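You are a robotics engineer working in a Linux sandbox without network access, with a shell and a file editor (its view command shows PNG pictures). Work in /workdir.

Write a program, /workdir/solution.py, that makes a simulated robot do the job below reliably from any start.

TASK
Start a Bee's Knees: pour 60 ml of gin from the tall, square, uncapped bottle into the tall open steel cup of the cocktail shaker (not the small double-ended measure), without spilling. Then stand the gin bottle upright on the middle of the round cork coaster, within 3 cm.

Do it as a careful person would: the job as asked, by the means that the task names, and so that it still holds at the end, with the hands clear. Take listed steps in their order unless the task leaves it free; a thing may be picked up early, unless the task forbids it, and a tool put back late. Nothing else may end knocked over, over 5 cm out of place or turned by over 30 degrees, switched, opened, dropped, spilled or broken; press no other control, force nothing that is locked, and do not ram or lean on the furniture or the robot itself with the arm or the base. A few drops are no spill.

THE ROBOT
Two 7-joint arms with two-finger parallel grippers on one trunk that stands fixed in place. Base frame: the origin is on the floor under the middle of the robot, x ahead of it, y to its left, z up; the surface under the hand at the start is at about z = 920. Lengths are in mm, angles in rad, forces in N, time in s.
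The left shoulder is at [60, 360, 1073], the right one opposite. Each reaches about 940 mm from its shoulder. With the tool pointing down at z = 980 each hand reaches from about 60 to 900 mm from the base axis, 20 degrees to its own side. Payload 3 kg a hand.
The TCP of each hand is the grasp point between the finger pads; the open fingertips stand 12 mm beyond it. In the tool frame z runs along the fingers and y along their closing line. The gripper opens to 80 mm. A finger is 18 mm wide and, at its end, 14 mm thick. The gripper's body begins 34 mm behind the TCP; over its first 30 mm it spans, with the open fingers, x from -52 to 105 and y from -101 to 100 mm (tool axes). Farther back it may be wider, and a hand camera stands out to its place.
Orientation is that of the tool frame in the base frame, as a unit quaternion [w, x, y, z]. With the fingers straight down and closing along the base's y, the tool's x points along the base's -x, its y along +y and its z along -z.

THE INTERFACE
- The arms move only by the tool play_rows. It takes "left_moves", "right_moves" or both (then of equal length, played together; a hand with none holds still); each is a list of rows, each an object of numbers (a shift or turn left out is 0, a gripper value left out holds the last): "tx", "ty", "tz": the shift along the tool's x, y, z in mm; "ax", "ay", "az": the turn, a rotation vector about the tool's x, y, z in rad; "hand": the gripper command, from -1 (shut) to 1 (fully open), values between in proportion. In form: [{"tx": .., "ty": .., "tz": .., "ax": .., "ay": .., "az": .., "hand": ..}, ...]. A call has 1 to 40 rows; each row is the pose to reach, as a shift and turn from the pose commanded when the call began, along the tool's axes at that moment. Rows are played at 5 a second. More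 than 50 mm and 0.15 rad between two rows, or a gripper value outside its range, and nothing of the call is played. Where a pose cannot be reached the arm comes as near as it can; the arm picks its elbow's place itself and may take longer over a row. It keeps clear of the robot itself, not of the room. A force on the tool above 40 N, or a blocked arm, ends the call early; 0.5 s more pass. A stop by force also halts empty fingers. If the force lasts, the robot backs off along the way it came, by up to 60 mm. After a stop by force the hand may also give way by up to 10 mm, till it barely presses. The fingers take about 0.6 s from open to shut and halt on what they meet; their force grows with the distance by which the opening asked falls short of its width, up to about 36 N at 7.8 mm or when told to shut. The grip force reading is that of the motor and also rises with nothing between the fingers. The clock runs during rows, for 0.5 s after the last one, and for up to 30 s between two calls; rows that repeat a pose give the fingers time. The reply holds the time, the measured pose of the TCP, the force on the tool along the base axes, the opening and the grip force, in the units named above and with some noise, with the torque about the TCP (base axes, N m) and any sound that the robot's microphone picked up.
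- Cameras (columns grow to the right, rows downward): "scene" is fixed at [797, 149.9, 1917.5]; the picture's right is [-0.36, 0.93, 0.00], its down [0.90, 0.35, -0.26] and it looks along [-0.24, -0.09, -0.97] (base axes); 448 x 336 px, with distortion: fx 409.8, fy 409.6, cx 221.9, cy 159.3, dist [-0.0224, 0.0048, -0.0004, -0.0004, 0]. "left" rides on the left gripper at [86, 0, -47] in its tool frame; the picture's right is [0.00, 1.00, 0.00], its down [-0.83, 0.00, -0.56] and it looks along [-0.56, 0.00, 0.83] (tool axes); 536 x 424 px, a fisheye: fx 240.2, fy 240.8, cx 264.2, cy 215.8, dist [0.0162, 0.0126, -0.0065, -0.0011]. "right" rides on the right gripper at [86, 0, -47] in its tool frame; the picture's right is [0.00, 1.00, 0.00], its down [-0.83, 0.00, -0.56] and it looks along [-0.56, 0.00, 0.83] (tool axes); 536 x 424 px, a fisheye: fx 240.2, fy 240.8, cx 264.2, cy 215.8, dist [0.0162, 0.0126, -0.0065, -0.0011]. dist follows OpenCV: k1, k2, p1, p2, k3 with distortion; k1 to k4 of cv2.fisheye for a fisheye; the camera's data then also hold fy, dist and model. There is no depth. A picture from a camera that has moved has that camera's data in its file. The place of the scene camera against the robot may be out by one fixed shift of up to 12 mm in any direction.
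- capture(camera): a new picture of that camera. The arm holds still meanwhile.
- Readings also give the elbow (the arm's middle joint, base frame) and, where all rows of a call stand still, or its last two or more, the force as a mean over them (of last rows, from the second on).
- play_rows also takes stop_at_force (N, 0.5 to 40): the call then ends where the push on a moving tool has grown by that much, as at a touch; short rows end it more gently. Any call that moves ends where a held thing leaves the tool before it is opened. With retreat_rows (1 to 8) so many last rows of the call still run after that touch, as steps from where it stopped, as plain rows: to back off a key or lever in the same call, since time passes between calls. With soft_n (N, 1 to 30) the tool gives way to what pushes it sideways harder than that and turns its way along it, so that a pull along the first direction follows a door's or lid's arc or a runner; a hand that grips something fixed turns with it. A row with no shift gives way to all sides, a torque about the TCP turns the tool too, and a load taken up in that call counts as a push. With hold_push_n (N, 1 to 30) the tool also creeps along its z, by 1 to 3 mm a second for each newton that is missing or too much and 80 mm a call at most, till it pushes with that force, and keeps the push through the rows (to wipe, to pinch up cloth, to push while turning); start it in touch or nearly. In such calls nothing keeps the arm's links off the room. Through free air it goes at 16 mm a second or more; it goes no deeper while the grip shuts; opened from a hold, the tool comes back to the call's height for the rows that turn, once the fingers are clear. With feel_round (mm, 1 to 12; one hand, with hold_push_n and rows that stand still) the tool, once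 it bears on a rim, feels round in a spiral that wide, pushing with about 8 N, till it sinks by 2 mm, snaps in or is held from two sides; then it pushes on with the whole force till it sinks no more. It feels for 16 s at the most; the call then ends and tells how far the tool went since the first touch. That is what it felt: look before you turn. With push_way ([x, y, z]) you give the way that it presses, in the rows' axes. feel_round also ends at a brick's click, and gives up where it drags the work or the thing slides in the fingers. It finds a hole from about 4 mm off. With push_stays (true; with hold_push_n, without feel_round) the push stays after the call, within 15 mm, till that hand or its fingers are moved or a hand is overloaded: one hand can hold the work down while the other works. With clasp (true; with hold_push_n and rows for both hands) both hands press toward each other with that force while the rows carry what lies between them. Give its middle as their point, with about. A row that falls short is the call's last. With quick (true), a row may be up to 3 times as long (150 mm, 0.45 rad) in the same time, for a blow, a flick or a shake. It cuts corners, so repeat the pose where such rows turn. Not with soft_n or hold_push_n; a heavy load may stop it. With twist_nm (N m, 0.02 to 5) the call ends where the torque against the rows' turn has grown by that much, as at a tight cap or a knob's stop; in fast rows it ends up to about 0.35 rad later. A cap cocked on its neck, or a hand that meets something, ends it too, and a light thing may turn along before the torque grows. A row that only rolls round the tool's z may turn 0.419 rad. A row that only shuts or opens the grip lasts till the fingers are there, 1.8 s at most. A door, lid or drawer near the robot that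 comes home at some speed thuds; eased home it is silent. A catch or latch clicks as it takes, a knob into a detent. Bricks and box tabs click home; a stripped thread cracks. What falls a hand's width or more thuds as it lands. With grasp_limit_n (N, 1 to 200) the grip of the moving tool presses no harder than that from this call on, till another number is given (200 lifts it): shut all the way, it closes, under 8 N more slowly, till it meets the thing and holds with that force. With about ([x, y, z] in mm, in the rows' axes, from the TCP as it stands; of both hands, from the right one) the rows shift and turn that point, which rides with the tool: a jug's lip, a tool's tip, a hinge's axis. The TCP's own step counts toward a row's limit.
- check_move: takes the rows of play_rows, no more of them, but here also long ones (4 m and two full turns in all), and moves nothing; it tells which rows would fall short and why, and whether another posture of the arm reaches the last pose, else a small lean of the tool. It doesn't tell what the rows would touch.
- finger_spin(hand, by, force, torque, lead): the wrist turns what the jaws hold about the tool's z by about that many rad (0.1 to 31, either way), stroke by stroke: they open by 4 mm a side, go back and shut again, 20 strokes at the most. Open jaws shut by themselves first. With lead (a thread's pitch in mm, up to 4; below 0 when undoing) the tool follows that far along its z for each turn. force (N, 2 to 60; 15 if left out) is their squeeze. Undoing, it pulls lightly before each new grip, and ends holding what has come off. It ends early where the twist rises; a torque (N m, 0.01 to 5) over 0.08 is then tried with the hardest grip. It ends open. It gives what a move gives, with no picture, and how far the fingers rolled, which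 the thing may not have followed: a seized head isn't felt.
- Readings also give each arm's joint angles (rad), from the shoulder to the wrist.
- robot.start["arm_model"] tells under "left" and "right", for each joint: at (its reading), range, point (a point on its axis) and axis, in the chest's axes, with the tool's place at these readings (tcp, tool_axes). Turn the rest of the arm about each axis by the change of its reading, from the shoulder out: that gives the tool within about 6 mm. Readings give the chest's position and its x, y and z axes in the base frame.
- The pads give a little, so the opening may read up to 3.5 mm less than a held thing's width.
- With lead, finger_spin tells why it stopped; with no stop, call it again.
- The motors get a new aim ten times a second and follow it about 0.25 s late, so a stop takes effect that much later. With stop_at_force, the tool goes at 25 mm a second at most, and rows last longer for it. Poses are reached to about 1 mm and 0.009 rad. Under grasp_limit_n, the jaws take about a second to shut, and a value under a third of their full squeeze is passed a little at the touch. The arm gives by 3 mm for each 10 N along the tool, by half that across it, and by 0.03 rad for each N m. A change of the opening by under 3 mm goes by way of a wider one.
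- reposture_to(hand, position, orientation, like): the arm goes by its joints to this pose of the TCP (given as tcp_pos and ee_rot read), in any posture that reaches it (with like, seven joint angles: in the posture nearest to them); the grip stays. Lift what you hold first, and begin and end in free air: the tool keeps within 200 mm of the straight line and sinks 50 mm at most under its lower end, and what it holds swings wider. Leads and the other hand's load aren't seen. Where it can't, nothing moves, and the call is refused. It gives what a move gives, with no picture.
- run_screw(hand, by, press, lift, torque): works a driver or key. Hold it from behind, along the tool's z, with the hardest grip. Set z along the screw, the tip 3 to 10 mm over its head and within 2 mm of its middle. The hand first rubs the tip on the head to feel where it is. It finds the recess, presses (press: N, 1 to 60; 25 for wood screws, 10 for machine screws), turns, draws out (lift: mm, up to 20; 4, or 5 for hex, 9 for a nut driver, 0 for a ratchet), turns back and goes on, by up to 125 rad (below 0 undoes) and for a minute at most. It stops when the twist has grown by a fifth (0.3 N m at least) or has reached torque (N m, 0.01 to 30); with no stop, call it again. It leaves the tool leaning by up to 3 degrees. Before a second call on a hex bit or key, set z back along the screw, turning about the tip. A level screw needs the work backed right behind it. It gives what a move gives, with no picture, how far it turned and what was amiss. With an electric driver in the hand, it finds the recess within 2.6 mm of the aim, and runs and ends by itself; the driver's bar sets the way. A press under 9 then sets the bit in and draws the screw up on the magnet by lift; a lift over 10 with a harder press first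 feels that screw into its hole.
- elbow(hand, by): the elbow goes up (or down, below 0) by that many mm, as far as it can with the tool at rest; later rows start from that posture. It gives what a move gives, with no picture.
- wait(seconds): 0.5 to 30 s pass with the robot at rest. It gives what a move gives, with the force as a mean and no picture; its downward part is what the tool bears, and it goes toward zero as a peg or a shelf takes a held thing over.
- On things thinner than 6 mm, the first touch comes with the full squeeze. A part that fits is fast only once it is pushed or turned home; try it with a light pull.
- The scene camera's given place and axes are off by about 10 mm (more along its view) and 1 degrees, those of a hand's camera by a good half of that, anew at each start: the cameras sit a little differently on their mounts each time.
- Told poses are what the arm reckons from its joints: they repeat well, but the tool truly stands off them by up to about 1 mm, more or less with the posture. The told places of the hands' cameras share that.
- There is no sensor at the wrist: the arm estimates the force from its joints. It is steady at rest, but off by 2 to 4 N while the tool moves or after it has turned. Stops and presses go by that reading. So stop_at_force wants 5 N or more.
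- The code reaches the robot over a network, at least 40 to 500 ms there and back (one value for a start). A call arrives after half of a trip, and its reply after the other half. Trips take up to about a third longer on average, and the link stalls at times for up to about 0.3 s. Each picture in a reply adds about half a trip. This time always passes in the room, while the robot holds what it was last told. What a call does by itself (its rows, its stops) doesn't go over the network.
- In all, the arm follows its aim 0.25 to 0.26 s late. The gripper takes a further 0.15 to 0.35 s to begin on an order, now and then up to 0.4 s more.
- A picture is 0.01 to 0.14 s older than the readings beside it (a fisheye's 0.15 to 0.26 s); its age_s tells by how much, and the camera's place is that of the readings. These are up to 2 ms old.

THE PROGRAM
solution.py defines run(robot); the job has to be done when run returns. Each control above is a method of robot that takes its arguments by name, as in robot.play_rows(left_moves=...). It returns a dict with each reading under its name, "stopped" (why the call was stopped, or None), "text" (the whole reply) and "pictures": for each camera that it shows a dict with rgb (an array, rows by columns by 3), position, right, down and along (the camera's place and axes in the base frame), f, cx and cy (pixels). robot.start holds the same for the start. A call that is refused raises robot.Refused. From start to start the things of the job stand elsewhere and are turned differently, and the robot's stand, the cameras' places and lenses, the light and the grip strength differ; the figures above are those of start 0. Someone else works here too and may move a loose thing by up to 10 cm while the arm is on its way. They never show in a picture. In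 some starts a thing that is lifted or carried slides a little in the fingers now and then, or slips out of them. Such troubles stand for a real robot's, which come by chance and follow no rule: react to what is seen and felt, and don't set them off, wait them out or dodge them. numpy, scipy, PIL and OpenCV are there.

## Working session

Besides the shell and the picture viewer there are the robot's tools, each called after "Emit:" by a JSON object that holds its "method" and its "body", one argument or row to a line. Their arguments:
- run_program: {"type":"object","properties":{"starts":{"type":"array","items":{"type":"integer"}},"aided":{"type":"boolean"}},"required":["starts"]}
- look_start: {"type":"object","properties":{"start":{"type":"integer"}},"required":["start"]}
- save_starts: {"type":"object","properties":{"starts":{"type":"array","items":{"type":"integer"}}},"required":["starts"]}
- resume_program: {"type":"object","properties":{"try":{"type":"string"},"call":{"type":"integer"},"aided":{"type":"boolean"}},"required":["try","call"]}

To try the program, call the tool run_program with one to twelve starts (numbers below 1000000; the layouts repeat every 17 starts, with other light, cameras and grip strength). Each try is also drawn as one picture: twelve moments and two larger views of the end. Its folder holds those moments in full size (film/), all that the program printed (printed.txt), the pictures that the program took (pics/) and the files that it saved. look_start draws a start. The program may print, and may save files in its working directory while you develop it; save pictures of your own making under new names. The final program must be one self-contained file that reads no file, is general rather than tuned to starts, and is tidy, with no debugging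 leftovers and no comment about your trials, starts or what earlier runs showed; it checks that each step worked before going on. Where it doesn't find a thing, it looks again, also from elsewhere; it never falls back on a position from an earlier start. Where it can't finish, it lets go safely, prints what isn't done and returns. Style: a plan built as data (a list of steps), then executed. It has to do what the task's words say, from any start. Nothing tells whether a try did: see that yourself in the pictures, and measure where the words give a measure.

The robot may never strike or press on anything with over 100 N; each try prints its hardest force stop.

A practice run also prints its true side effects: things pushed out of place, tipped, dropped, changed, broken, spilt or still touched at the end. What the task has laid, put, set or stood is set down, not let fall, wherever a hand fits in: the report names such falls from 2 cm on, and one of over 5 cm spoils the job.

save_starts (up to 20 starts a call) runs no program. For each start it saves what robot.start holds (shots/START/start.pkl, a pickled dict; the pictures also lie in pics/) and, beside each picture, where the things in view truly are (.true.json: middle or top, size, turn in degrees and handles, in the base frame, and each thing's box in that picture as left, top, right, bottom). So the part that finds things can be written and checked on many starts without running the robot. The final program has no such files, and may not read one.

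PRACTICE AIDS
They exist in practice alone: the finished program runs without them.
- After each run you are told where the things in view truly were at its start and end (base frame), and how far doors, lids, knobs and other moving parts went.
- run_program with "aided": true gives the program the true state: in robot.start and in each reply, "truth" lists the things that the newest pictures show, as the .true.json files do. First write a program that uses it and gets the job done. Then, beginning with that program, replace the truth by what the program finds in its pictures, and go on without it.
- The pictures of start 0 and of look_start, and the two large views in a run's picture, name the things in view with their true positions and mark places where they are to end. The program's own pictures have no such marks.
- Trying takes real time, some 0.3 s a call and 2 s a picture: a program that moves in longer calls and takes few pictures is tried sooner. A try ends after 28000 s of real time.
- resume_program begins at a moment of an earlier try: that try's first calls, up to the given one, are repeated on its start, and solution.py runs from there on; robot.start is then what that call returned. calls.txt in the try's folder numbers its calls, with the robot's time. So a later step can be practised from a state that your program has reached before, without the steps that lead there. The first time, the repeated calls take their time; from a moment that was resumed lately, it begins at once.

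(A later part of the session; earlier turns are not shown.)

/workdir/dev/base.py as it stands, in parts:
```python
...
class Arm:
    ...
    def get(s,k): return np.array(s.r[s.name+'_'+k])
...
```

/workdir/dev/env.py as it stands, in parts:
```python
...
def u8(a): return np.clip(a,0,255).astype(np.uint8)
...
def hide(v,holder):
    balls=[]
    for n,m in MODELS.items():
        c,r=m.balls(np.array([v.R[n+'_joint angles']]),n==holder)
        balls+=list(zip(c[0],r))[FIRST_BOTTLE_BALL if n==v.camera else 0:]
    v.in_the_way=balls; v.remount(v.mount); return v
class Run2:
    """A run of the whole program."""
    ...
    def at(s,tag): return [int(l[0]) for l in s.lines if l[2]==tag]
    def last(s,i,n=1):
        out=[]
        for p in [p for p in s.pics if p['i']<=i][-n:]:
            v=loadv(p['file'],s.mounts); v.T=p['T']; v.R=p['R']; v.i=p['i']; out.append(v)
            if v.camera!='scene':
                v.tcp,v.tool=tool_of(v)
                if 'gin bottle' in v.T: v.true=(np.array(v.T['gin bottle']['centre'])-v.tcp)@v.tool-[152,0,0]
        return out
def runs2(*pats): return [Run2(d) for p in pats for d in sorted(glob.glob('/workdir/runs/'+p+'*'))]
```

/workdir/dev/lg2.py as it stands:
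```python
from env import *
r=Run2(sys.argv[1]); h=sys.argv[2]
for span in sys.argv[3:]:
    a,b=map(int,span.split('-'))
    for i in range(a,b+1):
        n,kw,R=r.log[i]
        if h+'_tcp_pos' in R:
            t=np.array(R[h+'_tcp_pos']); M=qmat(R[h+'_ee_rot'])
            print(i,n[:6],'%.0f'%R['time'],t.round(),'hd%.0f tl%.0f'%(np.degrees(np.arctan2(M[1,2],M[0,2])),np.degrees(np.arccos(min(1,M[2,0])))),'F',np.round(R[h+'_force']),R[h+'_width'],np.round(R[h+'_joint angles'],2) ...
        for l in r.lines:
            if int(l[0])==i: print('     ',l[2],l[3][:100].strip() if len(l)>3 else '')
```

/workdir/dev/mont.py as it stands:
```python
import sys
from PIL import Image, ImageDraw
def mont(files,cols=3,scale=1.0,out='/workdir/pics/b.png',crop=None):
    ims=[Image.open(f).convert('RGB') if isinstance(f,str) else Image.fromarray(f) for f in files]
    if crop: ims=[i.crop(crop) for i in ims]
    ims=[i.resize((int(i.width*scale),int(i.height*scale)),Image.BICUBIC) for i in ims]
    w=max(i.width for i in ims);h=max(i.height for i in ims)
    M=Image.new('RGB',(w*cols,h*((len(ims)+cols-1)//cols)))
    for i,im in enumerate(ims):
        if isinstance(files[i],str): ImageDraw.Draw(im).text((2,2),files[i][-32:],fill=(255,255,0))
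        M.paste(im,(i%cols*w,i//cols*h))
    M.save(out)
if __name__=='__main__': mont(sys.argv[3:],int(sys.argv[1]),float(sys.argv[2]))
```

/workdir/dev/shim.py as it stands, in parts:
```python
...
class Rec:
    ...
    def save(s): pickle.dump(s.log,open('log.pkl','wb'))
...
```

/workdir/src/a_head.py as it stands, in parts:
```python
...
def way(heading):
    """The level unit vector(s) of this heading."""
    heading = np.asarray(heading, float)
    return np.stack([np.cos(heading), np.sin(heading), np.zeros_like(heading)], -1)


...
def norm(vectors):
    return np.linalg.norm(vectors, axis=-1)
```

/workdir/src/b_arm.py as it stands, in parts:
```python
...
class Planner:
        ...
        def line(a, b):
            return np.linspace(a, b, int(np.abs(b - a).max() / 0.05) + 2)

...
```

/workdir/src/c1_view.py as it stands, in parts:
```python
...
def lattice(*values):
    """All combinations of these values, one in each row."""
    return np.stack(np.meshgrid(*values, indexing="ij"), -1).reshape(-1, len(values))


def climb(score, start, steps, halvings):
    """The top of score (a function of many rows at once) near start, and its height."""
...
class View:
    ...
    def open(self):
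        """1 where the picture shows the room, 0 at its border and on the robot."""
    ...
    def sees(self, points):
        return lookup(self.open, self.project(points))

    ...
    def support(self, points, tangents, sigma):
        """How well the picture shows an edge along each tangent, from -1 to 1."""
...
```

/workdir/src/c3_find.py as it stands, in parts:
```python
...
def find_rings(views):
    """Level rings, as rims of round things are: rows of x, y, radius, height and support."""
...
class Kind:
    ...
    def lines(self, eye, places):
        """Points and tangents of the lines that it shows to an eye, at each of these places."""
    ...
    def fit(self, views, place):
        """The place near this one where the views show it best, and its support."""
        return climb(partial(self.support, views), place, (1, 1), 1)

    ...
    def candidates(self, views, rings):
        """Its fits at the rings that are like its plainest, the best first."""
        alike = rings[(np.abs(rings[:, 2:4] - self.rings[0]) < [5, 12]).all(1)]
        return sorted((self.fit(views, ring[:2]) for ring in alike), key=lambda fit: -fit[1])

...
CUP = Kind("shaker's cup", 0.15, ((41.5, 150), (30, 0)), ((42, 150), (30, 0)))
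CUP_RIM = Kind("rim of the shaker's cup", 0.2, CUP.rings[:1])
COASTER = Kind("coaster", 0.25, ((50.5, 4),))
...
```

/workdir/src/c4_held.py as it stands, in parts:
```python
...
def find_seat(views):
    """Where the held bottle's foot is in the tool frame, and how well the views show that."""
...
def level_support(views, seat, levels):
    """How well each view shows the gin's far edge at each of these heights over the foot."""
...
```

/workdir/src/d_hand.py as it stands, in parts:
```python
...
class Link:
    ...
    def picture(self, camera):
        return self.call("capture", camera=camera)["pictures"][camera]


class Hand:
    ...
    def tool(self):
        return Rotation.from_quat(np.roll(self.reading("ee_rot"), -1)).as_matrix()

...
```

View /workdir/pics/b.png

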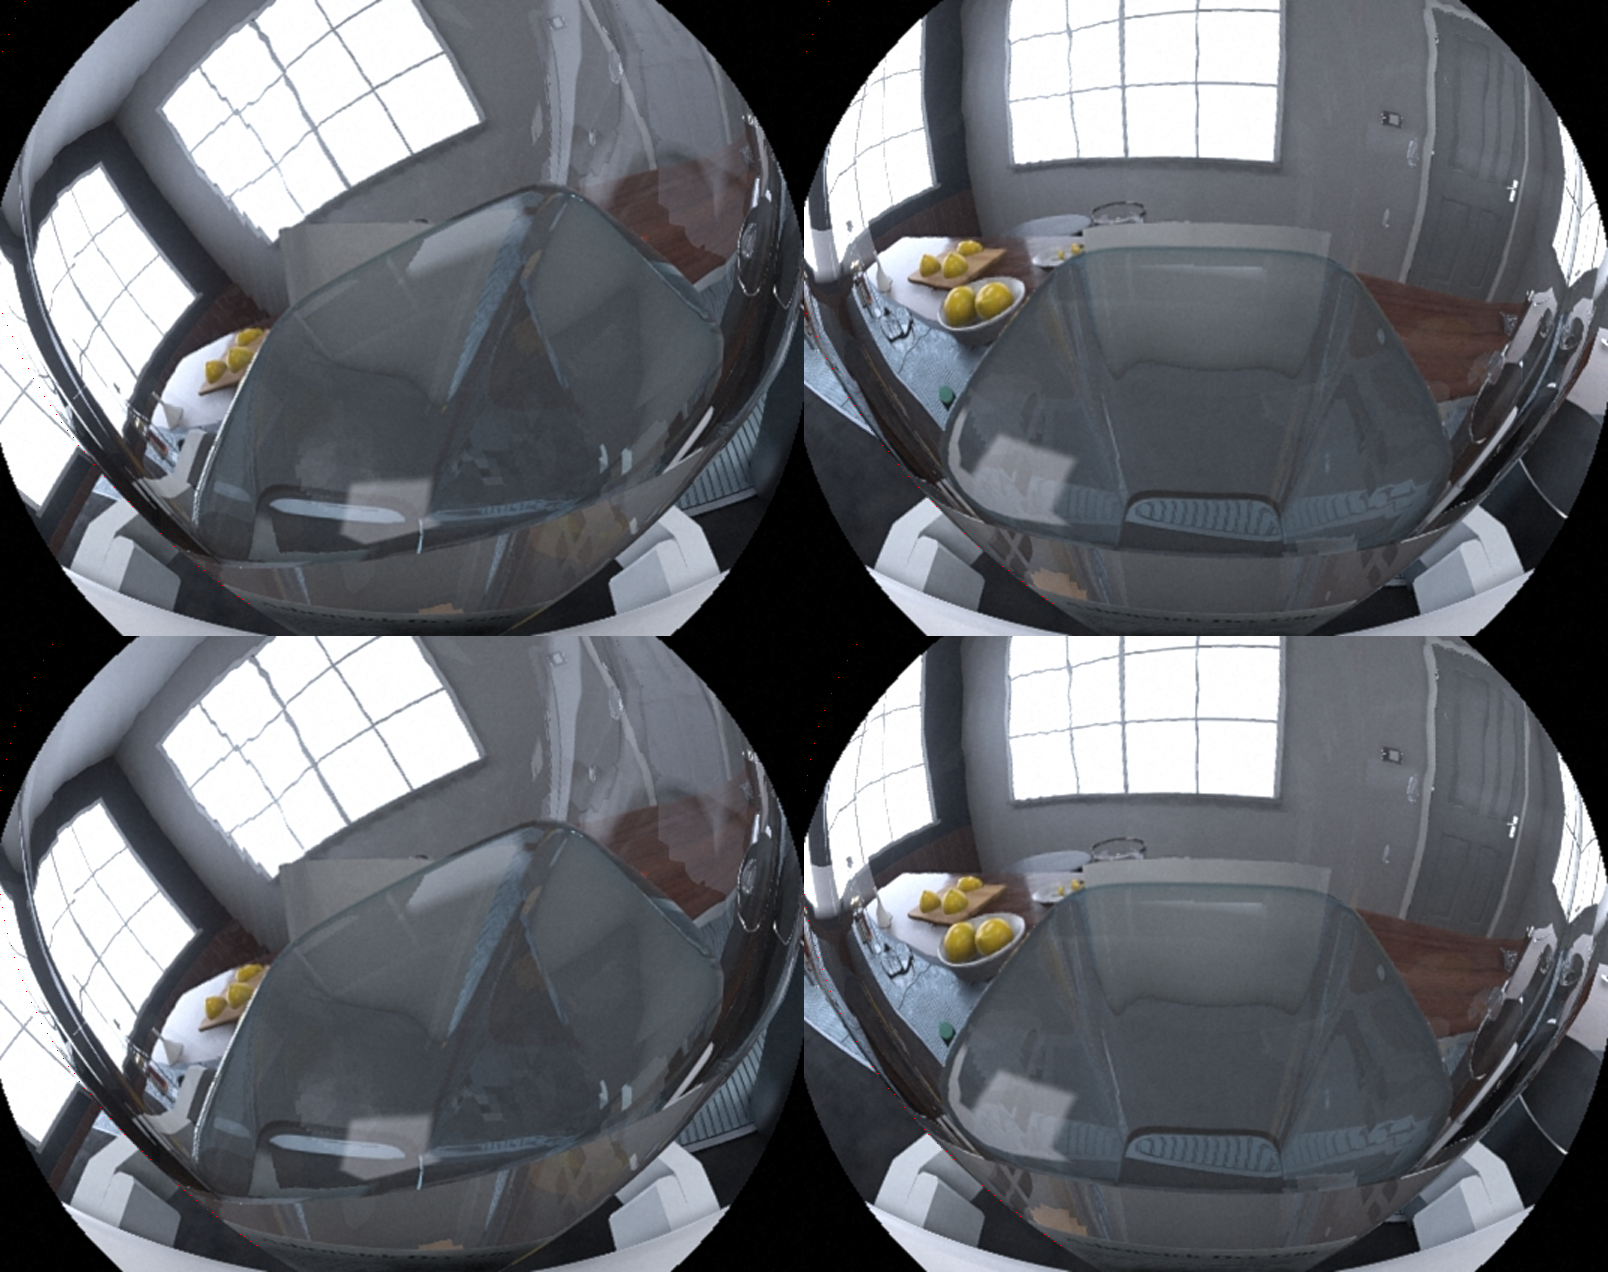

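```bash
cd /workdir/dev; cat > trip.py <<'E'
from env import *
def triples(*pats):
    for r in runs2(*pats):
        for i in r.at('SEAT'):
            V=r.last(i,3)
            if len(V)<3 or any(v.camera=='scene' for v in V) or len({v.camera for v in V})>1: continue
            if abs(np.degrees(np.arccos(min(1,V[0].tool[2,0])))-30)>3: continue
            for v in V: v.fingers_in_the_way=False
            yield r,i,V
E
cat > t4.py <<'E'
from trip import *
L={}
for r,i,V in triples('011','014','015'): L[r.name]=V[2]
ims=[]
for n,v in L.items():
    im=u8(v.rgb*1.3).copy(); cv2.putText(im,n[4:],(2,16),0,.6,(255,255,0)); ims.append(im); print(n,v.mount)
ims=ims[:9]
Image.fromarray(np.vstack([np.hstack(ims[k:k+3]) for k in (0,3,6)])).save('/workdir/pics/b.png')
E
python t4.py
```

```text
011_start39 [ 0.   -0.   -0.   -5.34 -0.04  2.57]
014_start63 [-0.01 -0.   -0.    2.91  2.4  -7.65]
015_start38 [-0.01  0.01 -0.01 -2.88  3.66 -3.78]
015_start40 [0.   0.   0.   1.41 2.03 5.07]
015_start51 [ 0.    0.   -0.   -4.28 -0.59 -3.42]
015_start52 [-0.    0.   -0.01 -0.05  0.11 -4.6 ]
015_start53 [-0.    0.    0.01  0.3   3.28 -6.99]
015_start61 [ 0.01  0.   -0.    2.49 -3.68  7.08]
015_start64 [-0.01  0.    0.   -3.54 -1.16  5.94]
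015_start66 [-0.    0.   -0.01  0.48  7.28 14.61]
015_start67 [-0.    0.   -0.   -3.06  0.44 -2.04]
```

View /workdir/pics/b.png

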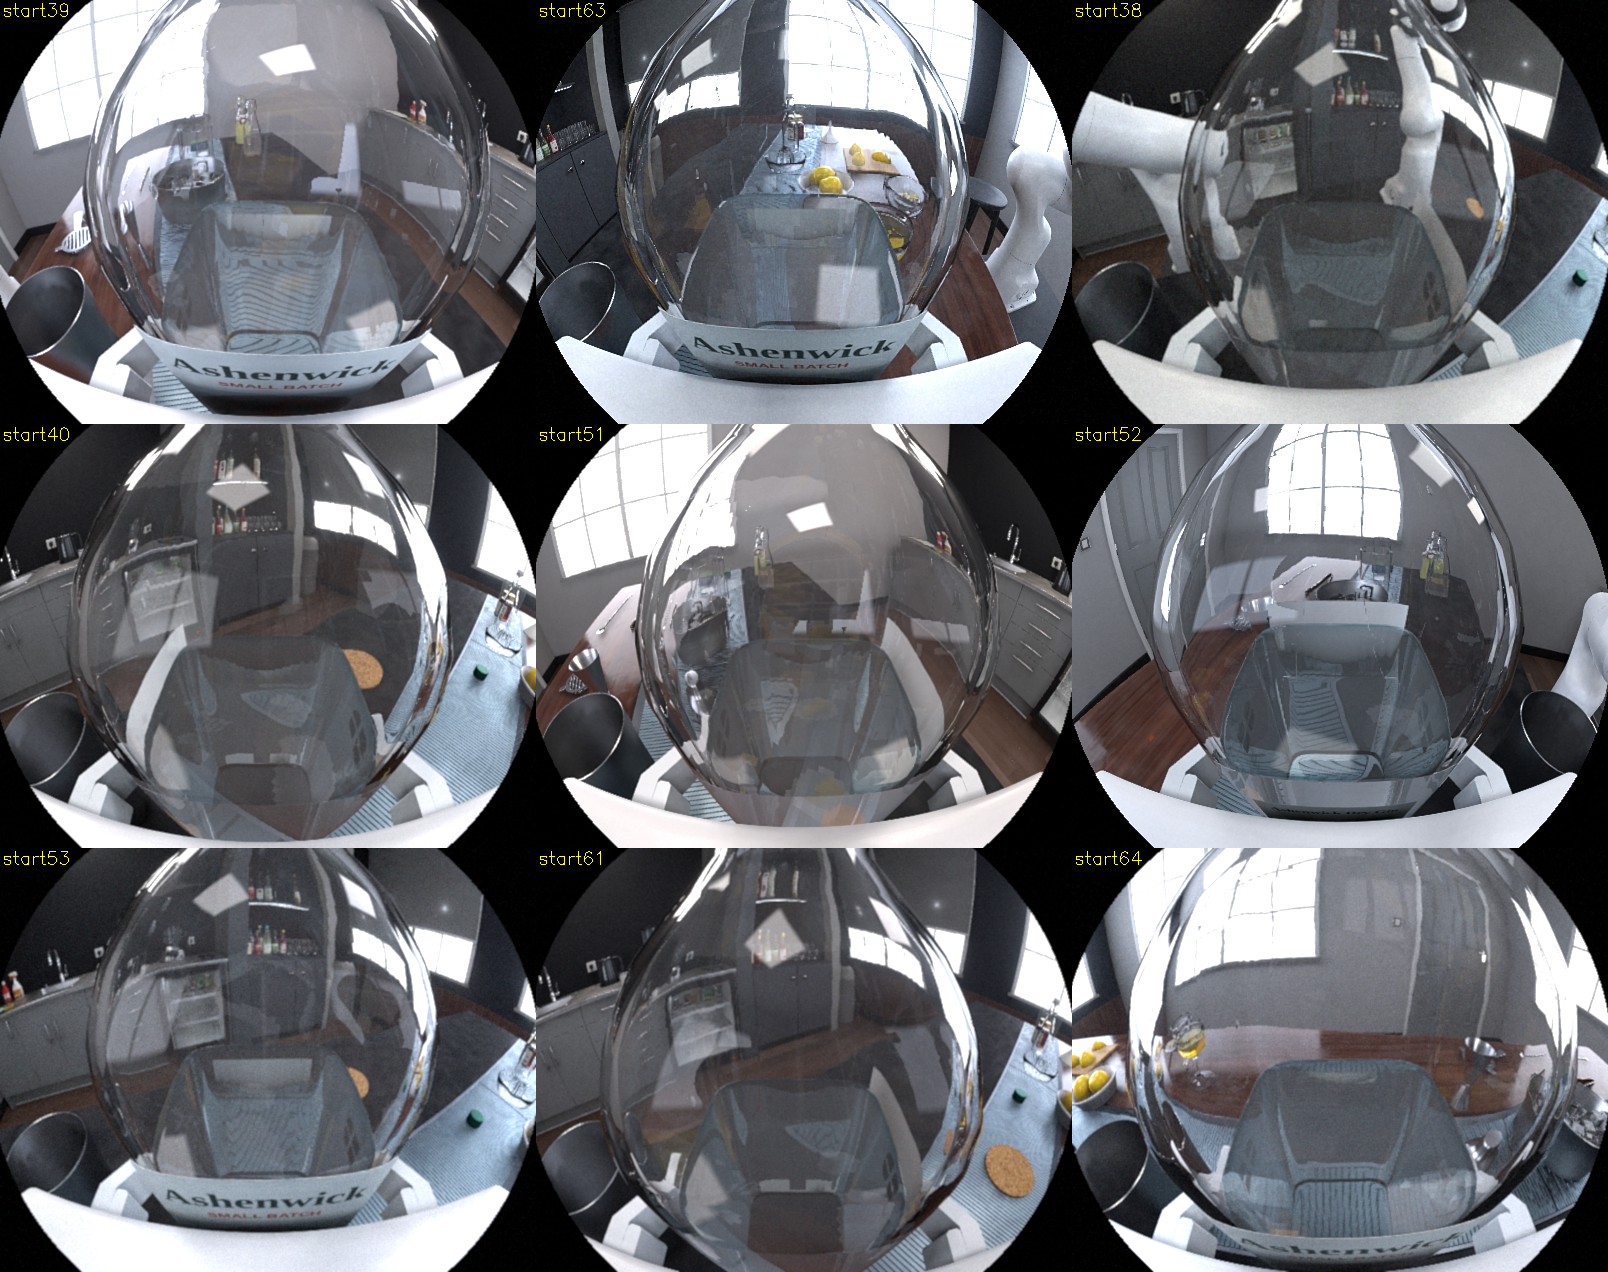

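```bash
cd /workdir/runs; ls 015_start59 015_start38; cat 015_start59/printed.txt | tail -5 | cut -c1-300; cd ../dev; python lg2.py 015_start59 left 116-127 249-254; cat > t5.py <<'E'
from env import *
r=Run2('015_start59')
for i in (120,253): print(r.log[i][2]['text'][:60],[l for l in r.log[i][2]['text'].split('\n') if 'sound' in l or 'heard' in l or 'stop' in l],[k for k in r.log[i][2] if 'sou' in k])
for r in runs2('015'):
    for i,(n,kw,R) in enumerate(r.log):
        if 'thud' in R.get('text','') or 'sound' in R.get('text',''): print(r.name,i,[l for l in R['text'].split('\n') if 'sound' in l or 'thud' in l])
E
python t5.py
```

```text
015_start38:
cal.pkl
calls.txt
film
film.png
log.pkl
notes.txt
pics
printed.txt
solution.py

015_start59:
cal.pkl
calls.txt
film
film.png
log.pkl
notes.txt
pics
printed.txt
solution.py
346 Could not take the bottle: no hand can take the bottle as it stands.
384 Could not take the bottle: no hand can take the bottle as it stands.
422 Could not take the bottle: no hand can take the bottle as it stands.
460 Could not take the bottle: no hand can take the bottle as it stands.
462 Not done, with 0 ml poured: take the bottle; pour the gin into the shaker's cup; change the grip if the coaster needs another; stand the bottle on the coaster; see that it stands there
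116 play_r 212 [ 835. -153. 1059.] hd-70 tl0 F [-0. -1.  0.] 74.9 [ 0.56  1.21 -0.18  0.63  2.    0.81  1.21] 
117 play_r 215 [ 835. -154. 1079.] hd-70 tl0 F [  2.  -1. -15.] 74.9 [ 0.57  1.19 -0.18  0.61  1.97  0.8   1.25] 
118 wait 216 [ 836. -154. 1079.] hd-70 tl0 F [  2.  -1. -14.] 74.9 [ 0.57  1.19 -0.18  0.61  1.97  0.8   1.25] 
      SEAT [-138.1    0.3    9.4] 0.26 74.9 27.7 true [-139.57    0.58    8.99]
120 play_r 218 [ 827. -152. 1128.] hd-70 tl1 F [-3. -3.  1.] 80.0 [ 0.58  1.04 -0.16  0.76  1.96  0.79  1.24] STOP
      Could not pour the gin into the shaker's cup: the left hand did not arrive: stopped in row 5 (left hand):
121 play_r 219 [ 827. -150. 1126.] hd-70 tl0 F [-2. -3.  2.] 78.4 [ 0.58  1.05 -0.17  0.76  1.95  0.79  1.25] 
122 play_r 220 [ 827. -150. 1119.] hd-70 tl0 F [-2. -0. -1.] 78.4 [ 0.57  1.05 -0.16  0.77  1.95  0.79  1.24] STOP
      TOUCH 61.3
123 play_r 222 [ 826. -150. 1116.] hd-70 tl0 F [-3.  0. -0.] 78.4 [ 0.57  1.05 -0.15  0.77  1.95  0.79  1.23] STOP
      TOUCH 58.3
124 play_r 223 [ 827. -150. 1114.] hd-70 tl0 F [ 1. -1. -1.] 78.4 [ 0.56  1.05 -0.14  0.77  1.95  0.79  1.22] STOP
      TOUCH 55.4
125 play_r 224 [ 827. -150. 1113.] hd-70 tl0 F [-4.  0. -1.] 78.4 [ 0.56  1.05 -0.14  0.77  1.95  0.79  1.22] STOP
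      TOUCH 54.9
126 play_r 225 [ 827. -150. 1113.] hd-70 tl0 F [-4. -0.  2.] 78.4 [ 0.56  1.05 -0.14  0.77  1.95  0.79  1.22] 
127 play_r 227 [ 827. -150. 1113.] hd-70 tl0 F [-4. -0.  2.] 78.4 [ 0.56  1.05 -0.14  0.77  1.95  0.79  1.22] 
249 play_r 449 [ 810. -142. 1060.] hd-74 tl0 F [-1.  1.  0.] 74.9 [ 0.76  1.08 -0.57  0.98  2.31  1.06  1.16] 
250 play_r 451 [ 810. -143. 1078.] hd-74 tl0 F [ -0.   1. -14.] 74.9 [ 0.77  1.05 -0.57  0.97  2.28  1.05  1.19] 
251 wait 453 [ 810. -143. 1078.] hd-74 tl0 F [ -0.   2. -14.] 74.9 [ 0.77  1.05 -0.57  0.97  2.28  1.05  1.19] 
      SEAT [-139.     0.3   10.3] 0.25 74.9 28.4 true [-140.37   -0.34    9.63]
253 play_r 456 [ 666.  -80. 1259.] hd-74 tl0 F [ -1.   0. -14.] 74.6 [ 1.1   0.29 -0.69  1.71  2.02  0.97  1.14] 
      POUR AT -72.0 1.0 0.6 [ 0.71  1.12 -0.56  0.78  2.25  0.96  1.29]
254 repost 458 [ 675.  -74. 1260.] hd-72 tl0 F [ -1.   1. -14.] 74.6 [ 1.09  0.3  -0.69  1.7   2.04  0.96  1.13] 
time: 218.2
left_tcp_pos: [826.6, -151.5, 1127.8]
left_ee_ro ['stops so far: 1, the hardest at 40 N', 'stopped in row 5 (left hand): the force on the tool passed its limit at 40 N (the readings are from after the stop); the commanded pose is now the measured one'] []
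time: 456.4
left_tcp_pos: [666.0, -79.6, 1258.6]
left_ee_rot ['stops so far: 1, the hardest at 40 N'] []
```

```bash
cd /workdir/dev; cat > t6.py <<'E'
from trip import *
import env
env.print=lambda *a:0
D=[]
for r,i,V in triples('011','012','014','015'):
    seat,s=find_seat(V); s0,p0=find_seat(V[2:]); levels=np.arange(155,195,.1)
    D.append((r.name[4:],i,seat,s0,levels,level_support(V,s0,levels)))
pickle.dump(D,open('lv.pkl','wb'))
W,H=400,90; ims=[]
for n,i,seat,s0,levels,S in D:
    im=np.full((H,W,3),255,np.uint8); cv2.line(im,(0,70),(W,70),(200,200,200)); cv2.line(im,(0,55),(W,55),(230,230,230)); cv2.line(im,(0,0),(0,H),(0,0,0))
    for s,c in zip(S,((0,160,0),(0,0,255),(255,0,0))):
        cv2.polylines(im,[np.c_[np.arange(400),70-150*ndimage.gaussian_filter1d(s,6)].astype(np.int32)],False,c,1,cv2.LINE_AA)
    cv2.putText(im,'%s %d %.1f'%(n,i,s0[0]-seat[0]),(2,12),0,.4,(0,0,0)); ims.append(im)
while len(ims)%4: ims.append(im*0)
Image.fromarray(np.vstack([np.hstack(ims[k:k+4]) for k in range(0,len(ims),4)])).save('/workdir/pics/b.png')
E
python t6.py
```

```text
(no output)
```

View /workdir/pics/b.png

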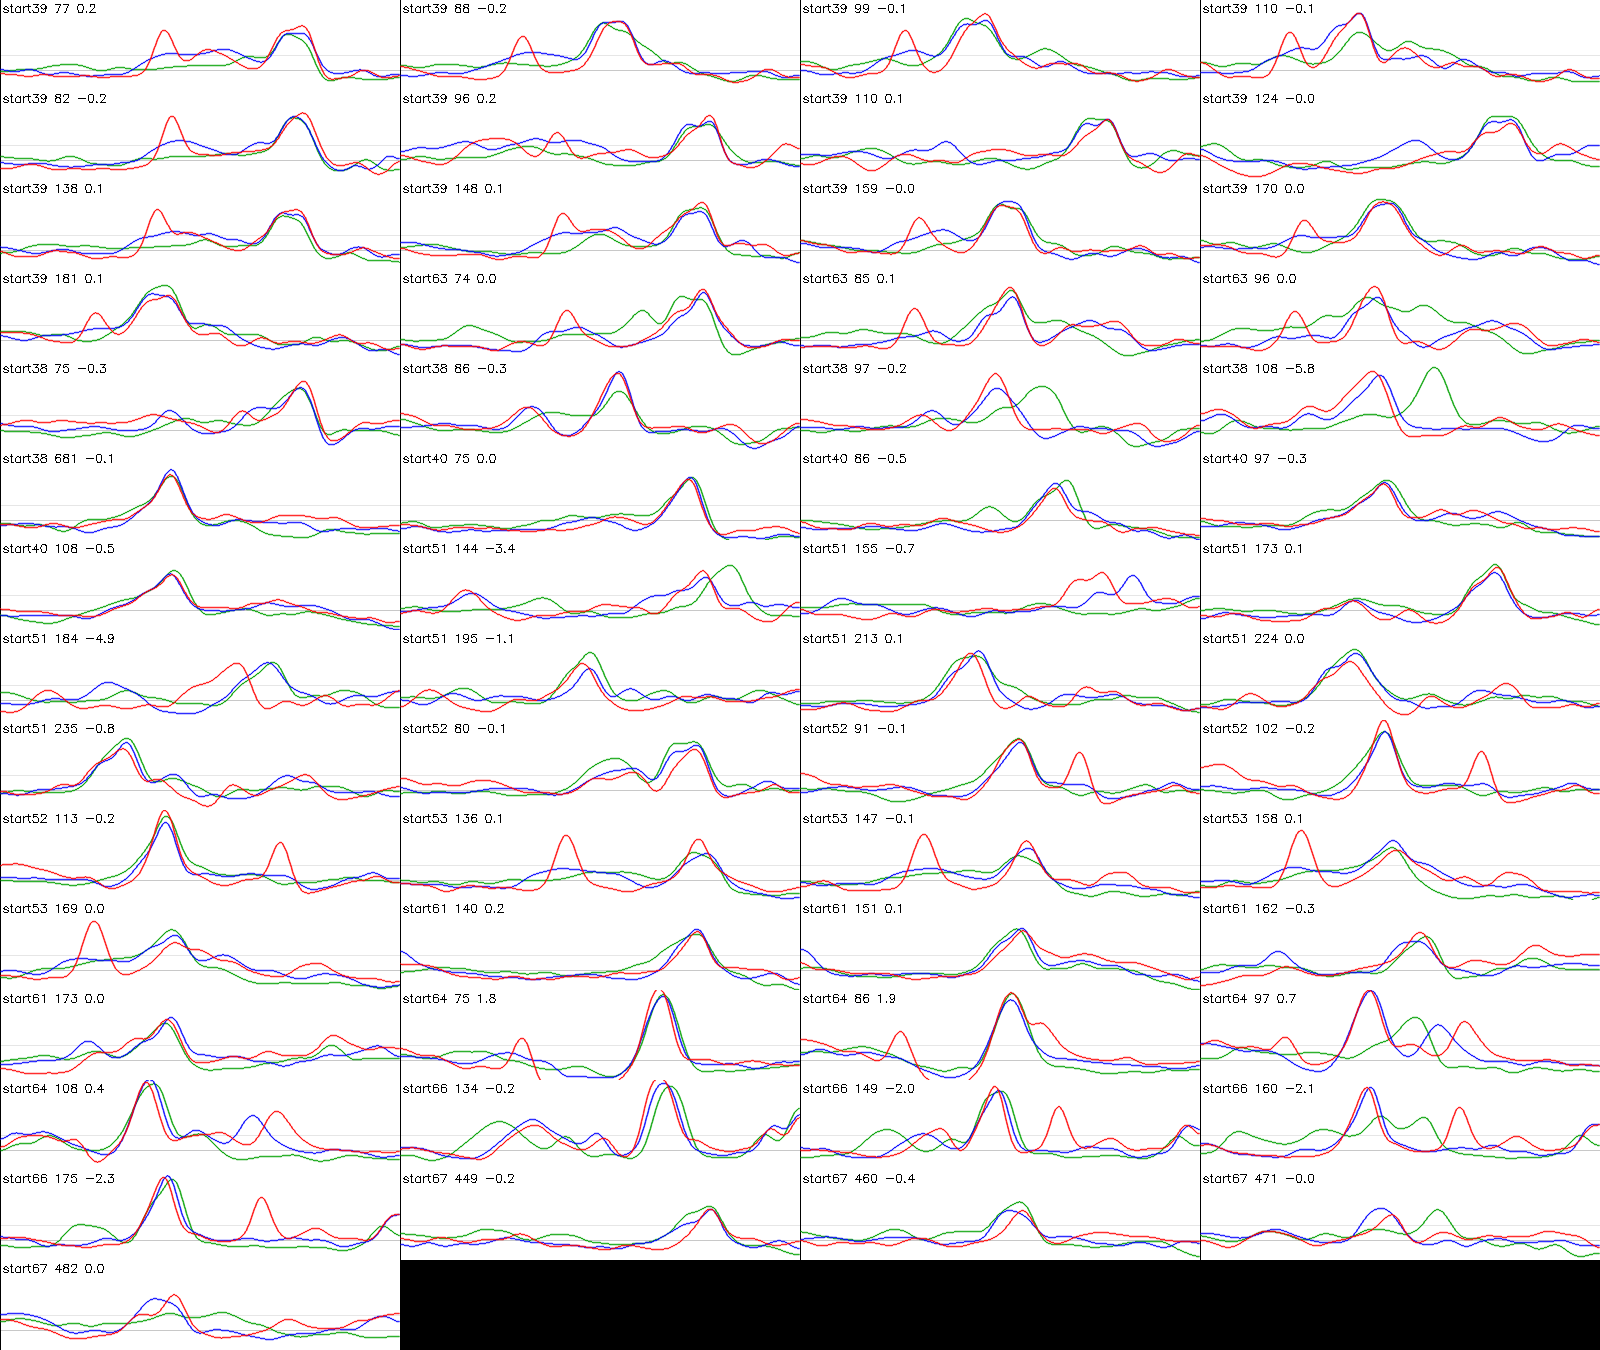

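```bash
cd /workdir/dev; cat > t7.py <<'E'
from trip import *
ims=[]
for n,I in (('015_start64',(86,97,108)),('015_start38',(86,97,681))):
    r=Run2(n)
    for i in I:
        v=r.last(i,3)[0]; ims.append(u8(v.rgb*1.4)); print(v.picture.get('age_s'),np.degrees(np.arccos(v.tool[2,0])))
Image.fromarray(np.vstack([np.hstack(ims[k:k+3]) for k in (0,3)])).save('/workdir/pics/b.png')
E
python t7.py
```

```text
0.195 30.106399530023143
0.185 29.970479934185132
0.171 30.20749423689626
0.215 29.900603302908976
0.233 30.161832063300977
0.218 29.74863915436615
```

View /workdir/pics/b.png

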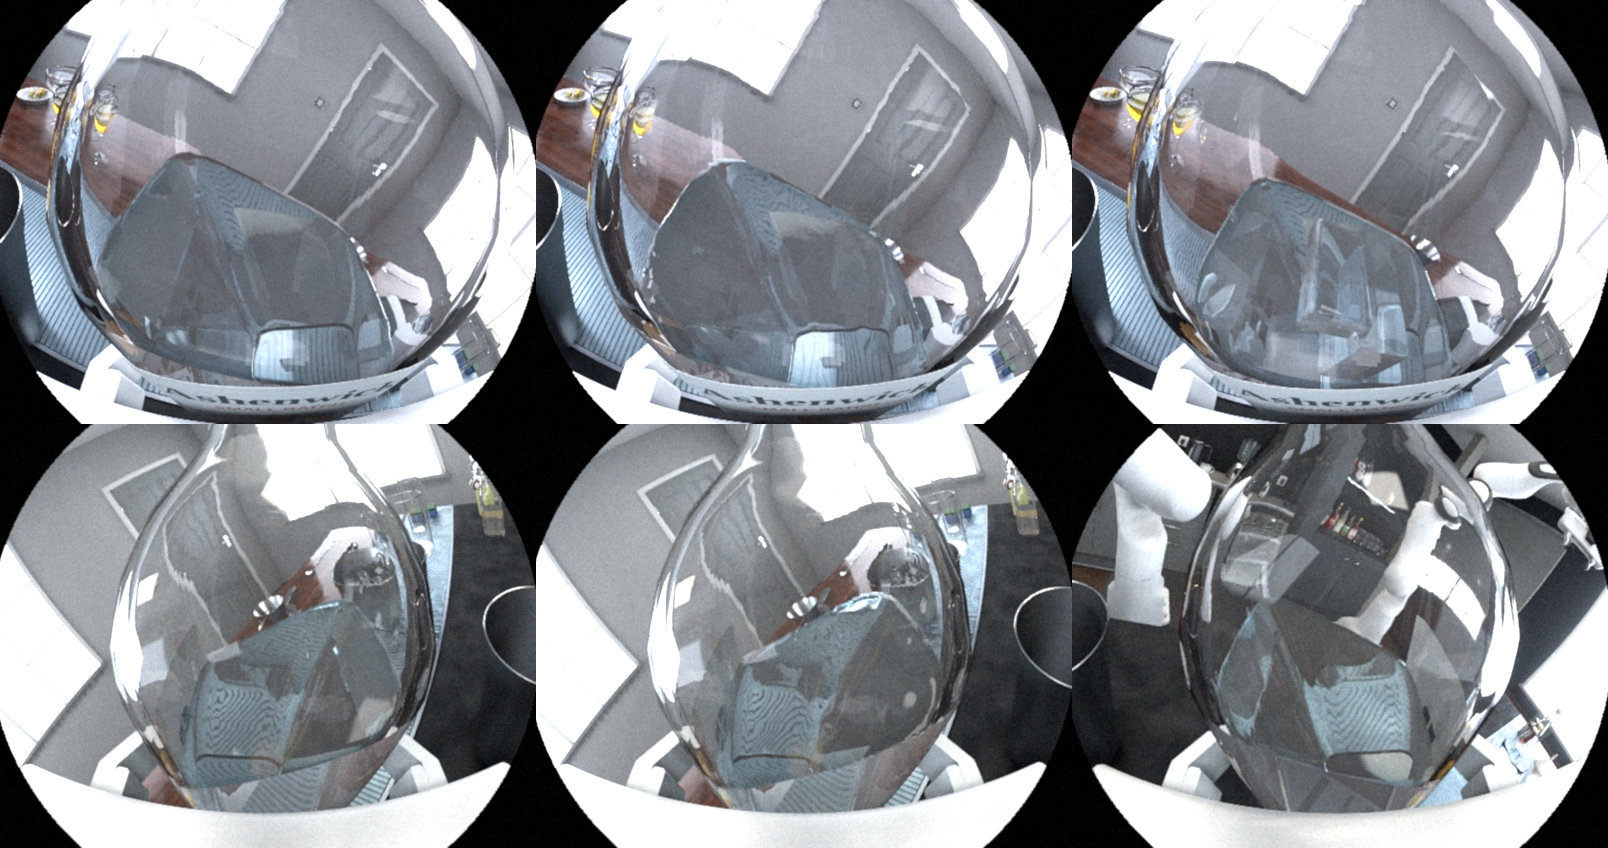

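```bash
cd /workdir/dev; cat > t8.py <<'E'
from env import *
import env
def plain(s,seen): return np.sum(s,0)/np.maximum(np.sum(seen,0),len(s)/3)
old=env.consensus
for r in runs2('014','015'):
    H=None
    for l in r.lines:
        if l[2]=='TAKE': H=l[3].split()[0]
        if l[2] in('AGAIN','AGAIN2','INSPECT') or (l[2]=='Could' and 'not found' in l[3]):
            n=9 if l[2]=='Could' else 3
            if l[2]=='AGAIN2': n=3+len([p for p in r.pics if prev<p['i']<=int(l[0])])
            prev=int(l[0]); V=[hide(v,H if l[2][0]=='A' else None) for v in r.last(prev,n)]
            K=CUP if 'cup' in l[3] else COASTER; t=np.array(V[-1].T['cocktail shaker' if K is CUP else 'coaster']['centre'][:2])
            sh=lattice(*[np.arange(-120,121,3.)]*2); P=t+sh[(norm(sh)>25)&(norm(sh)<120)]; o=[]
            for env.consensus in (old,plain):
                p,s=K.fit(V,t); g=K.support(V,P); o.append('true %.2f off %.0f ghost %.2f |'%(s,norm(p-t),K.fit(V,P[g.argmax()])[1]))
            print(r.name[4:],l[0],l[2],K.name[-3:],*(o if n>3 else o[:1]),*['%s%.2f/%.1f'%(v.camera[0].upper() if v.camera==H else v.camera[0],v.support(*K.lines(v.position,p[None]),.8).mean(),v.sees(K.lines(v.position,p[None])[0]).mean()) for v in V])
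E
python t8.py
```

```text
start63 62 AGAIN cup true 0.26 off 2 ghost 0.14 | l0.10/1.0 R0.00/0.0 s0.42/1.0
start63 173 AGAIN ter true 0.67 off 4 ghost 0.19 | l0.66/1.0 R0.00/0.0 s0.68/1.0
start63 180 AGAIN ter true 0.61 off 4 ghost 0.18 | l0.42/0.7 R0.00/0.0 s0.30/0.4
start63 191 INSPECT ter true 0.48 off 3 ghost 0.15 | l0.49/1.0 R0.45/1.0 s0.50/1.0
start38 63 AGAIN cup true 0.16 off 6 ghost 0.12 | l0.15/0.8 R0.00/0.0 s0.05/0.5
start38 192 AGAIN cup true 0.20 off 7 ghost 0.12 | l0.19/1.0 R0.00/0.0 s0.01/0.0
start38 207 AGAIN2 cup true 0.09 off 4 ghost 0.08 | true 0.16 off 3 ghost 0.10 | l0.18/1.0 R0.00/0.0 s0.02/0.1 l-0.01/0.1 l0.13/0.8 l0.05/0.2
start38 282 AGAIN cup true 0.15 off 1 ghost 0.15 | l0.15/0.8 R0.00/0.0 s0.00/0.0
start38 297 AGAIN2 cup true 0.11 off 2 ghost 0.10 | true 0.17 off 1 ghost 0.11 | l0.15/0.8 R0.00/0.0 s0.00/0.0 l0.10/0.7 l0.13/0.8 l0.00/0.0
start38 375 AGAIN cup true 0.16 off 2 ghost 0.17 | l0.16/0.8 R0.00/0.0 s0.00/0.0
start38 391 AGAIN2 cup true 0.10 off 12 ghost 0.12 | true 0.17 off 4 ghost 0.12 | l0.15/0.7 R0.00/0.0 s0.00/0.0 l0.04/0.5 l0.14/0.7 l0.00/0.0
start38 483 AGAIN cup true 0.13 off 5 ghost 0.13 | l0.13/0.7 R0.00/0.0 s0.00/0.0
start38 498 AGAIN2 cup true 0.11 off 1 ghost 0.09 | true 0.17 off 5 ghost 0.11 | l0.13/0.8 R0.00/0.0 s0.00/0.0 l0.14/0.5 l0.08/0.7 l0.01/0.0
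start38 576 AGAIN cup true 0.15 off 5 ghost 0.17 | l0.15/0.7 R0.00/0.0 s0.00/0.0
start38 591 AGAIN2 cup true 0.06 off 2 ghost 0.08 | true 0.13 off 3 ghost 0.12 | l0.14/0.7 R0.00/0.0 s0.00/0.0 l0.04/0.5 l0.07/0.5 l0.00/0.1
start38 669 AGAIN cup true 0.17 off 3 ghost 0.13 | l0.17/0.7 R0.00/0.0 s0.00/0.0
start38 687 AGAIN ter true 0.70 off 1 ghost 0.17 | l0.71/1.0 R0.00/0.0 s0.70/1.0
start38 694 AGAIN ter true 0.42 off 1 ghost 0.17 | l0.41/0.6 R0.00/0.0 s0.01/0.0
start38 705 INSPECT ter true 0.43 off 2 ghost 0.17 | l0.34/1.0 R0.58/1.0 s0.37/1.0
start40 63 AGAIN cup true 0.23 off 4 ghost 0.15 | l0.22/1.0 R0.07/0.1 s0.20/1.0
start40 115 AGAIN ter true 0.69 off 3 ghost 0.68 | l0.69/1.0 R0.00/0.0 s0.00/0.0
start40 122 AGAIN ter true 0.44 off 9 ghost 0.26 | l0.44/0.9 R0.00/0.0 s0.00/0.0
start40 137 AGAIN2 ter true 0.16 off 4 ghost 0.15 | true 0.36 off 5 ghost 0.23 | l0.41/0.9 R0.00/0.0 s0.00/0.0 l0.00/0.0 l0.00/0.0 l0.30/0.5
start40 213 AGAIN ter true 0.67 off 3 ghost 0.23 | l0.68/1.0 R0.00/0.0 s0.22/0.3
start40 220 AGAIN ter true 0.57 off 2 ghost 0.22 | l0.44/0.8 R0.00/0.0 s0.15/0.3
start40 233 INSPECT ter true 0.48 off 2 ghost 0.23 | l0.54/1.0 R0.51/1.0 s0.38/1.0
start51 132 AGAIN cup true 0.33 off 1 ghost 0.21 | l0.27/1.0 R0.00/0.0 s0.39/1.0
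start51 241 AGAIN ter true 0.67 off 1 ghost 0.21 | l0.67/1.0 R0.00/0.0 s0.67/1.0
start51 248 AGAIN ter true 0.55 off 2 ghost 0.24 | l0.41/0.8 R0.00/0.0 s0.27/0.5
start51 260 INSPECT ter true 0.32 off 2 ghost 0.16 | l0.41/1.0 R0.29/1.0 s0.26/1.0
start52 68 AGAIN cup true 0.22 off 4 ghost 0.12 | L0.00/0.0 r0.22/1.0 s0.21/1.0
start52 120 AGAIN ter true 0.60 off 2 ghost 0.18 | L0.00/0.0 r0.59/1.0 s0.41/0.7
start52 127 AGAIN ter true 0.56 off 0 ghost 0.16 | L0.00/0.0 r0.38/0.7 s0.33/0.5
start52 138 INSPECT ter true 0.35 off 0 ghost 0.15 | L0.33/1.0 r0.42/1.0 s0.30/1.0
start53 124 AGAIN cup true 0.27 off 3 ghost 0.17 | l0.20/1.0 R0.00/0.0 s0.34/1.0
start53 175 AGAIN ter true 0.68 off 2 ghost 0.22 | l0.66/1.0 R0.00/0.0 s0.41/0.6
start53 182 AGAIN ter true 0.44 off 4 ghost 0.20 | l0.45/0.8 R0.00/0.0 s-0.00/0.0
start53 193 INSPECT ter true 0.44 off 2 ghost 0.18 | l0.46/1.0 R0.41/1.0 s0.44/1.0
start59 258 AGAIN cup true 0.29 off 2 ghost 0.15 | L0.00/0.0 r0.29/1.0 s0.29/1.0
start61 128 AGAIN cup true 0.24 off 4 ghost 0.14 | L0.00/0.0 r0.16/0.8 s0.12/0.4
start61 180 AGAIN ter true 0.59 off 2 ghost 0.17 | L0.00/0.0 r0.59/1.0 s0.00/0.0
start61 187 AGAIN ter true 0.29 off 2 ghost 0.17 | L0.00/0.0 r0.28/0.9 s0.01/0.0
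start64 63 AGAIN cup true 0.31 off 3 ghost 0.16 | l0.33/1.0 R0.00/0.0 s0.30/1.0
start64 114 AGAIN ter true 0.69 off 2 ghost 0.14 | l0.70/1.0 R0.00/0.0 s0.47/0.7
start64 121 AGAIN ter true 0.65 off 3 ghost 0.20 | l0.39/0.6 R0.00/0.0 s0.31/0.5
start64 131 INSPECT ter true 0.38 off 2 ghost 0.12 | l0.34/1.0 R0.45/1.0 s0.36/1.0
start66 122 AGAIN cup true 0.36 off 1 ghost 0.29 | L0.00/0.0 r0.35/1.0 s0.37/1.0
start66 138 AGAIN cup true 0.34 off 0 ghost 0.27 | L0.02/0.2 r0.34/1.0 s0.38/1.0
start66 164 AGAIN cup true 0.33 off 1 ghost 0.13 | L0.02/0.2 r0.34/1.0 s0.36/1.0
start66 181 AGAIN ter true 0.68 off 1 ghost 0.44 | L0.00/0.0 r0.68/1.0 s0.67/1.0
start66 188 AGAIN ter true 0.54 off 2 ghost 0.13 | L0.00/0.0 r0.21/0.5 s0.36/0.5
start66 199 INSPECT ter true 0.44 off 1 ghost 0.39 | L0.38/1.0 r0.50/1.0 s0.45/1.0
start67 124 AGAIN cup true 0.18 off 1 ghost 0.15 | l0.10/1.0 R0.06/0.1 s0.24/1.0
start67 173 Could cup true 0.15 off 2 ghost 0.07 | true 0.18 off 2 ghost 0.09 | l0.07/0.2 l0.22/1.0 l0.21/1.0 R0.00/0.0 R0.04/0.8 R0.28/1.0 l0.20/1.0 R-0.01/1.0 s0.24/1.0
start67 211 Could cup true 0.14 off 2 ghost 0.06 | true 0.17 off 2 ghost 0.07 | l0.16/1.0 l0.24/1.0 l0.18/1.0 R0.00/0.0 R0.07/0.6 R0.26/1.0 l0.13/1.0 R0.02/1.0 s0.24/1.0
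start67 273 AGAIN cup true 0.23 off 1 ghost 0.15 | l0.18/1.0 R0.06/0.1 s0.25/1.0
start67 323 Could cup true 0.13 off 2 ghost 0.07 | true 0.17 off 2 ghost 0.09 | l0.00/0.0 l0.28/1.0 l0.20/1.0 R0.02/0.1 R-0.02/0.2 R0.27/1.0 l0.13/1.0 R-0.03/1.0 s0.25/1.0
start67 361 Could cup true 0.14 off 3 ghost 0.07 | true 0.17 off 3 ghost 0.09 | l0.18/1.0 l0.25/1.0 l0.23/1.0 R0.00/0.0 R0.01/0.1 R0.21/1.0 l0.12/1.0 R-0.02/1.0 s0.24/1.0
start67 437 AGAIN cup true 0.21 off 2 ghost 0.14 | l0.17/1.0 R0.06/0.1 s0.23/1.0
start67 488 AGAIN ter true 0.62 off 1 ghost 0.43 | l0.62/1.0 R0.00/0.0 s0.32/0.5
start67 495 AGAIN ter true 0.14 off 10 ghost 0.19 | l0.14/0.4 R0.00/0.0 s0.00/0.0
start67 510 AGAIN2 ter true 0.06 off 11 ghost 0.07 | true 0.11 off 6 ghost 0.15 | l0.10/0.2 R0.00/0.0 s0.00/0.0 l0.06/0.1 l0.00/0.0 l0.06/0.1
```

```bash
cd /workdir/dev; cat > t9.py <<'E'
from env import *
import env
rng=np.random.default_rng(0); N={}
near=lattice(*[np.arange(-3,3.1,1.5)]*2)
for r in runs2('014','015'):
    H=None
    for l in r.lines:
        if l[2] in('TAKE','SPIN'): H=l[3].split()[0]
        i=int(l[0])
        if l[2] in('AGAIN','RIM'):
            V=[hide(v,H) for v in r.last(i,3)] if l[2]=='AGAIN' else r.last(i,1)
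            if l[2]=='RIM': V[0].fingers_in_the_way=False
            K=CUP_RIM if l[2]=='RIM' else CUP if 'cup' in l[3] else COASTER
            t=B[0] if K is not COASTER else B[1]
            f=lambda p:K.support(V,p+near).max()
            a=N.setdefault(K.name,([],[])); a[0].append(f(t)); a[1].extend(f(t+rng.uniform(20,100)*way(rng.uniform(0,7))[:2]) for _ in range(30))
        if l[2]=='BAR':
            import re; B=[np.array(x.split(),float) for x in re.findall(r'\[(.*?)\]',l[3])]; bot=B[0]; B=B[1:3]
        if l[2]=='SEE':
            n=int(l[3].split()[0]); V=[hide(v,None) for v in r.last(i,n)]
            b=V[-1].T['gin bottle']; t=np.r_[b['centre'][:2],np.radians(b['yaw'])]; fl=b['centre'][2]-1072
            def f(p):
                q,s=climb(partial(bottle_support,V,floor=fl,sigma=1.5),p,(1,1,0),1); return s*(norm(q-p)<7)
            a=N.setdefault('bottle%d'%n,([],[])); a[0].append(f(t)); a[1].extend(f(t+rng.uniform(20,100)*way(rng.uniform(0,7))) for _ in range(8))
for k,(a,b) in N.items(): print(k,np.sort(a)[:12],'null 50/90/95/99/100',np.percentile(b,[50,90,95,99,100]))
E
python t9.py; cat > t10.py <<'E'
from env import *
for r in runs2('014','015'):
    for l in [l for l in r.lines if l[2]=='BAR' or 'not found' in l[3]][:3]:
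        V=[hide(v,None) for v in r.last(int(l[0]),9)]; R=find_rings(V); t=np.array(V[-1].T['cocktail shaker']['centre'][:2]); c=np.array(V[-1].T['coaster']['centre'][:2])
        print(r.name[4:],l[0],*['%.2f@%.0f'%(s,norm(p-t)) for p,s in CUP.candidates(V,R)[:5]],'|',*['%.2f@%.0f'%(s,norm(p-c)) for p,s in COASTER.candidates(V,R)[:3]])
E
python t10.py
```

```text
start51 38 0.33@1 0.33@1 0.33@1 0.33@1 0.06@87 | 0.59@1 0.59@1 0.27@471
start63 38 0.23@2 0.23@2 0.23@2 0.23@2 0.14@289 | 0.64@4 0.64@4 0.27@665
start63 147 0.22@3 0.22@3 0.22@3 0.22@3 0.12@291 | 0.66@4 0.66@4 0.23@666
start38 39 0.24@2 0.24@2 0.24@2 0.24@2 0.09@950 | 0.70@1 0.70@1 0.37@629
start38 154 0.20@2 0.20@2 0.20@2 0.20@2 0.10@155 | 0.71@0 0.71@0 0.29@629
start38 255 0.19@3 0.19@3 0.19@3 0.19@1 0.14@292 | 0.67@0 0.67@0 0.37@627
start40 38 0.24@3 0.24@3 0.13@535 0.11@533 0.06@506 | 0.69@0 0.69@0 0.27@612
start40 187 0.17@2 0.17@2 0.17@2 0.13@242 0.04@582 | 0.55@1 0.55@1 0.24@606
start51 38 0.32@1 0.32@1 0.32@1 0.32@1 0.12@168 | 0.59@1 0.59@1 0.27@470
start51 99 0.31@1 0.31@1 0.31@1 0.31@1 0.13@158 | 0.59@1 0.59@1 0.25@471
start52 38 0.16@3 0.16@3 0.16@3 0.16@3 0.13@139 | 0.55@1 0.55@1 0.26@522
start53 38 0.20@2 0.20@2 0.20@2 0.13@352 0.13@352 | 0.70@2 0.70@2 0.27@596
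start53 100 0.22@1 0.22@1 0.22@1 0.22@1 0.12@355 | 0.67@2 0.67@2 0.23@597
start59 38 0.28@1 0.28@1 0.28@1 0.28@1 0.09@611 | 0.71@1 0.71@1 0.21@453
start59 99 0.27@1 0.27@1 0.27@1 0.27@1 0.13@171 | 0.71@1 0.71@1 0.19@457
start59 168 0.27@1 0.27@1 0.27@1 0.09@157 0.09@158 | 0.71@1 0.71@1 0.12@647
start61 38 0.25@3 0.25@3 0.25@3 0.06@467 0.05@463 | 0.59@2 0.59@2 0.27@424
start61 99 0.25@4 0.25@4 0.07@464 0.05@915 0.04@917 | 0.58@2 0.58@2 0.24@420
start61 236 0.24@3 0.24@3 0.06@460 0.06@460 0.05@915 | 0.31@2 0.31@2 0.28@426
start64 38 0.31@1 0.31@1 0.31@1 0.31@1 0.12@220 | 0.69@2 0.69@2 0.32@723
start66 38 0.32@1 0.32@1 0.32@1 0.32@1 0.13@278 | 0.70@0 0.70@0 0.35@666
start66 97 0.32@0 0.32@0 0.32@0 0.32@0 0.09@267 | 0.70@1 0.70@1 0.29@662
start67 38 0.16@2 0.16@2 0.16@2 0.10@306 0.10@306 | 0.48@1 0.48@1 0.33@424
start67 100 0.18@1 0.18@1 0.18@1 0.18@1 0.10@307 | 0.43@1 0.43@1 0.28@423
start67 173 0.16@238 0.16@238 0.16@238 0.15@244 0.15@2 | 0.60@1 0.60@1 0.36@424Traceback (most recent call last):
  File "/workdir/dev/t9.py", line 20, in <module>
    n=int(l[3].split()[0]); V=[hide(v,None) for v in r.last(i,n)]
ValueError: invalid literal for int() with base 10: '['
```

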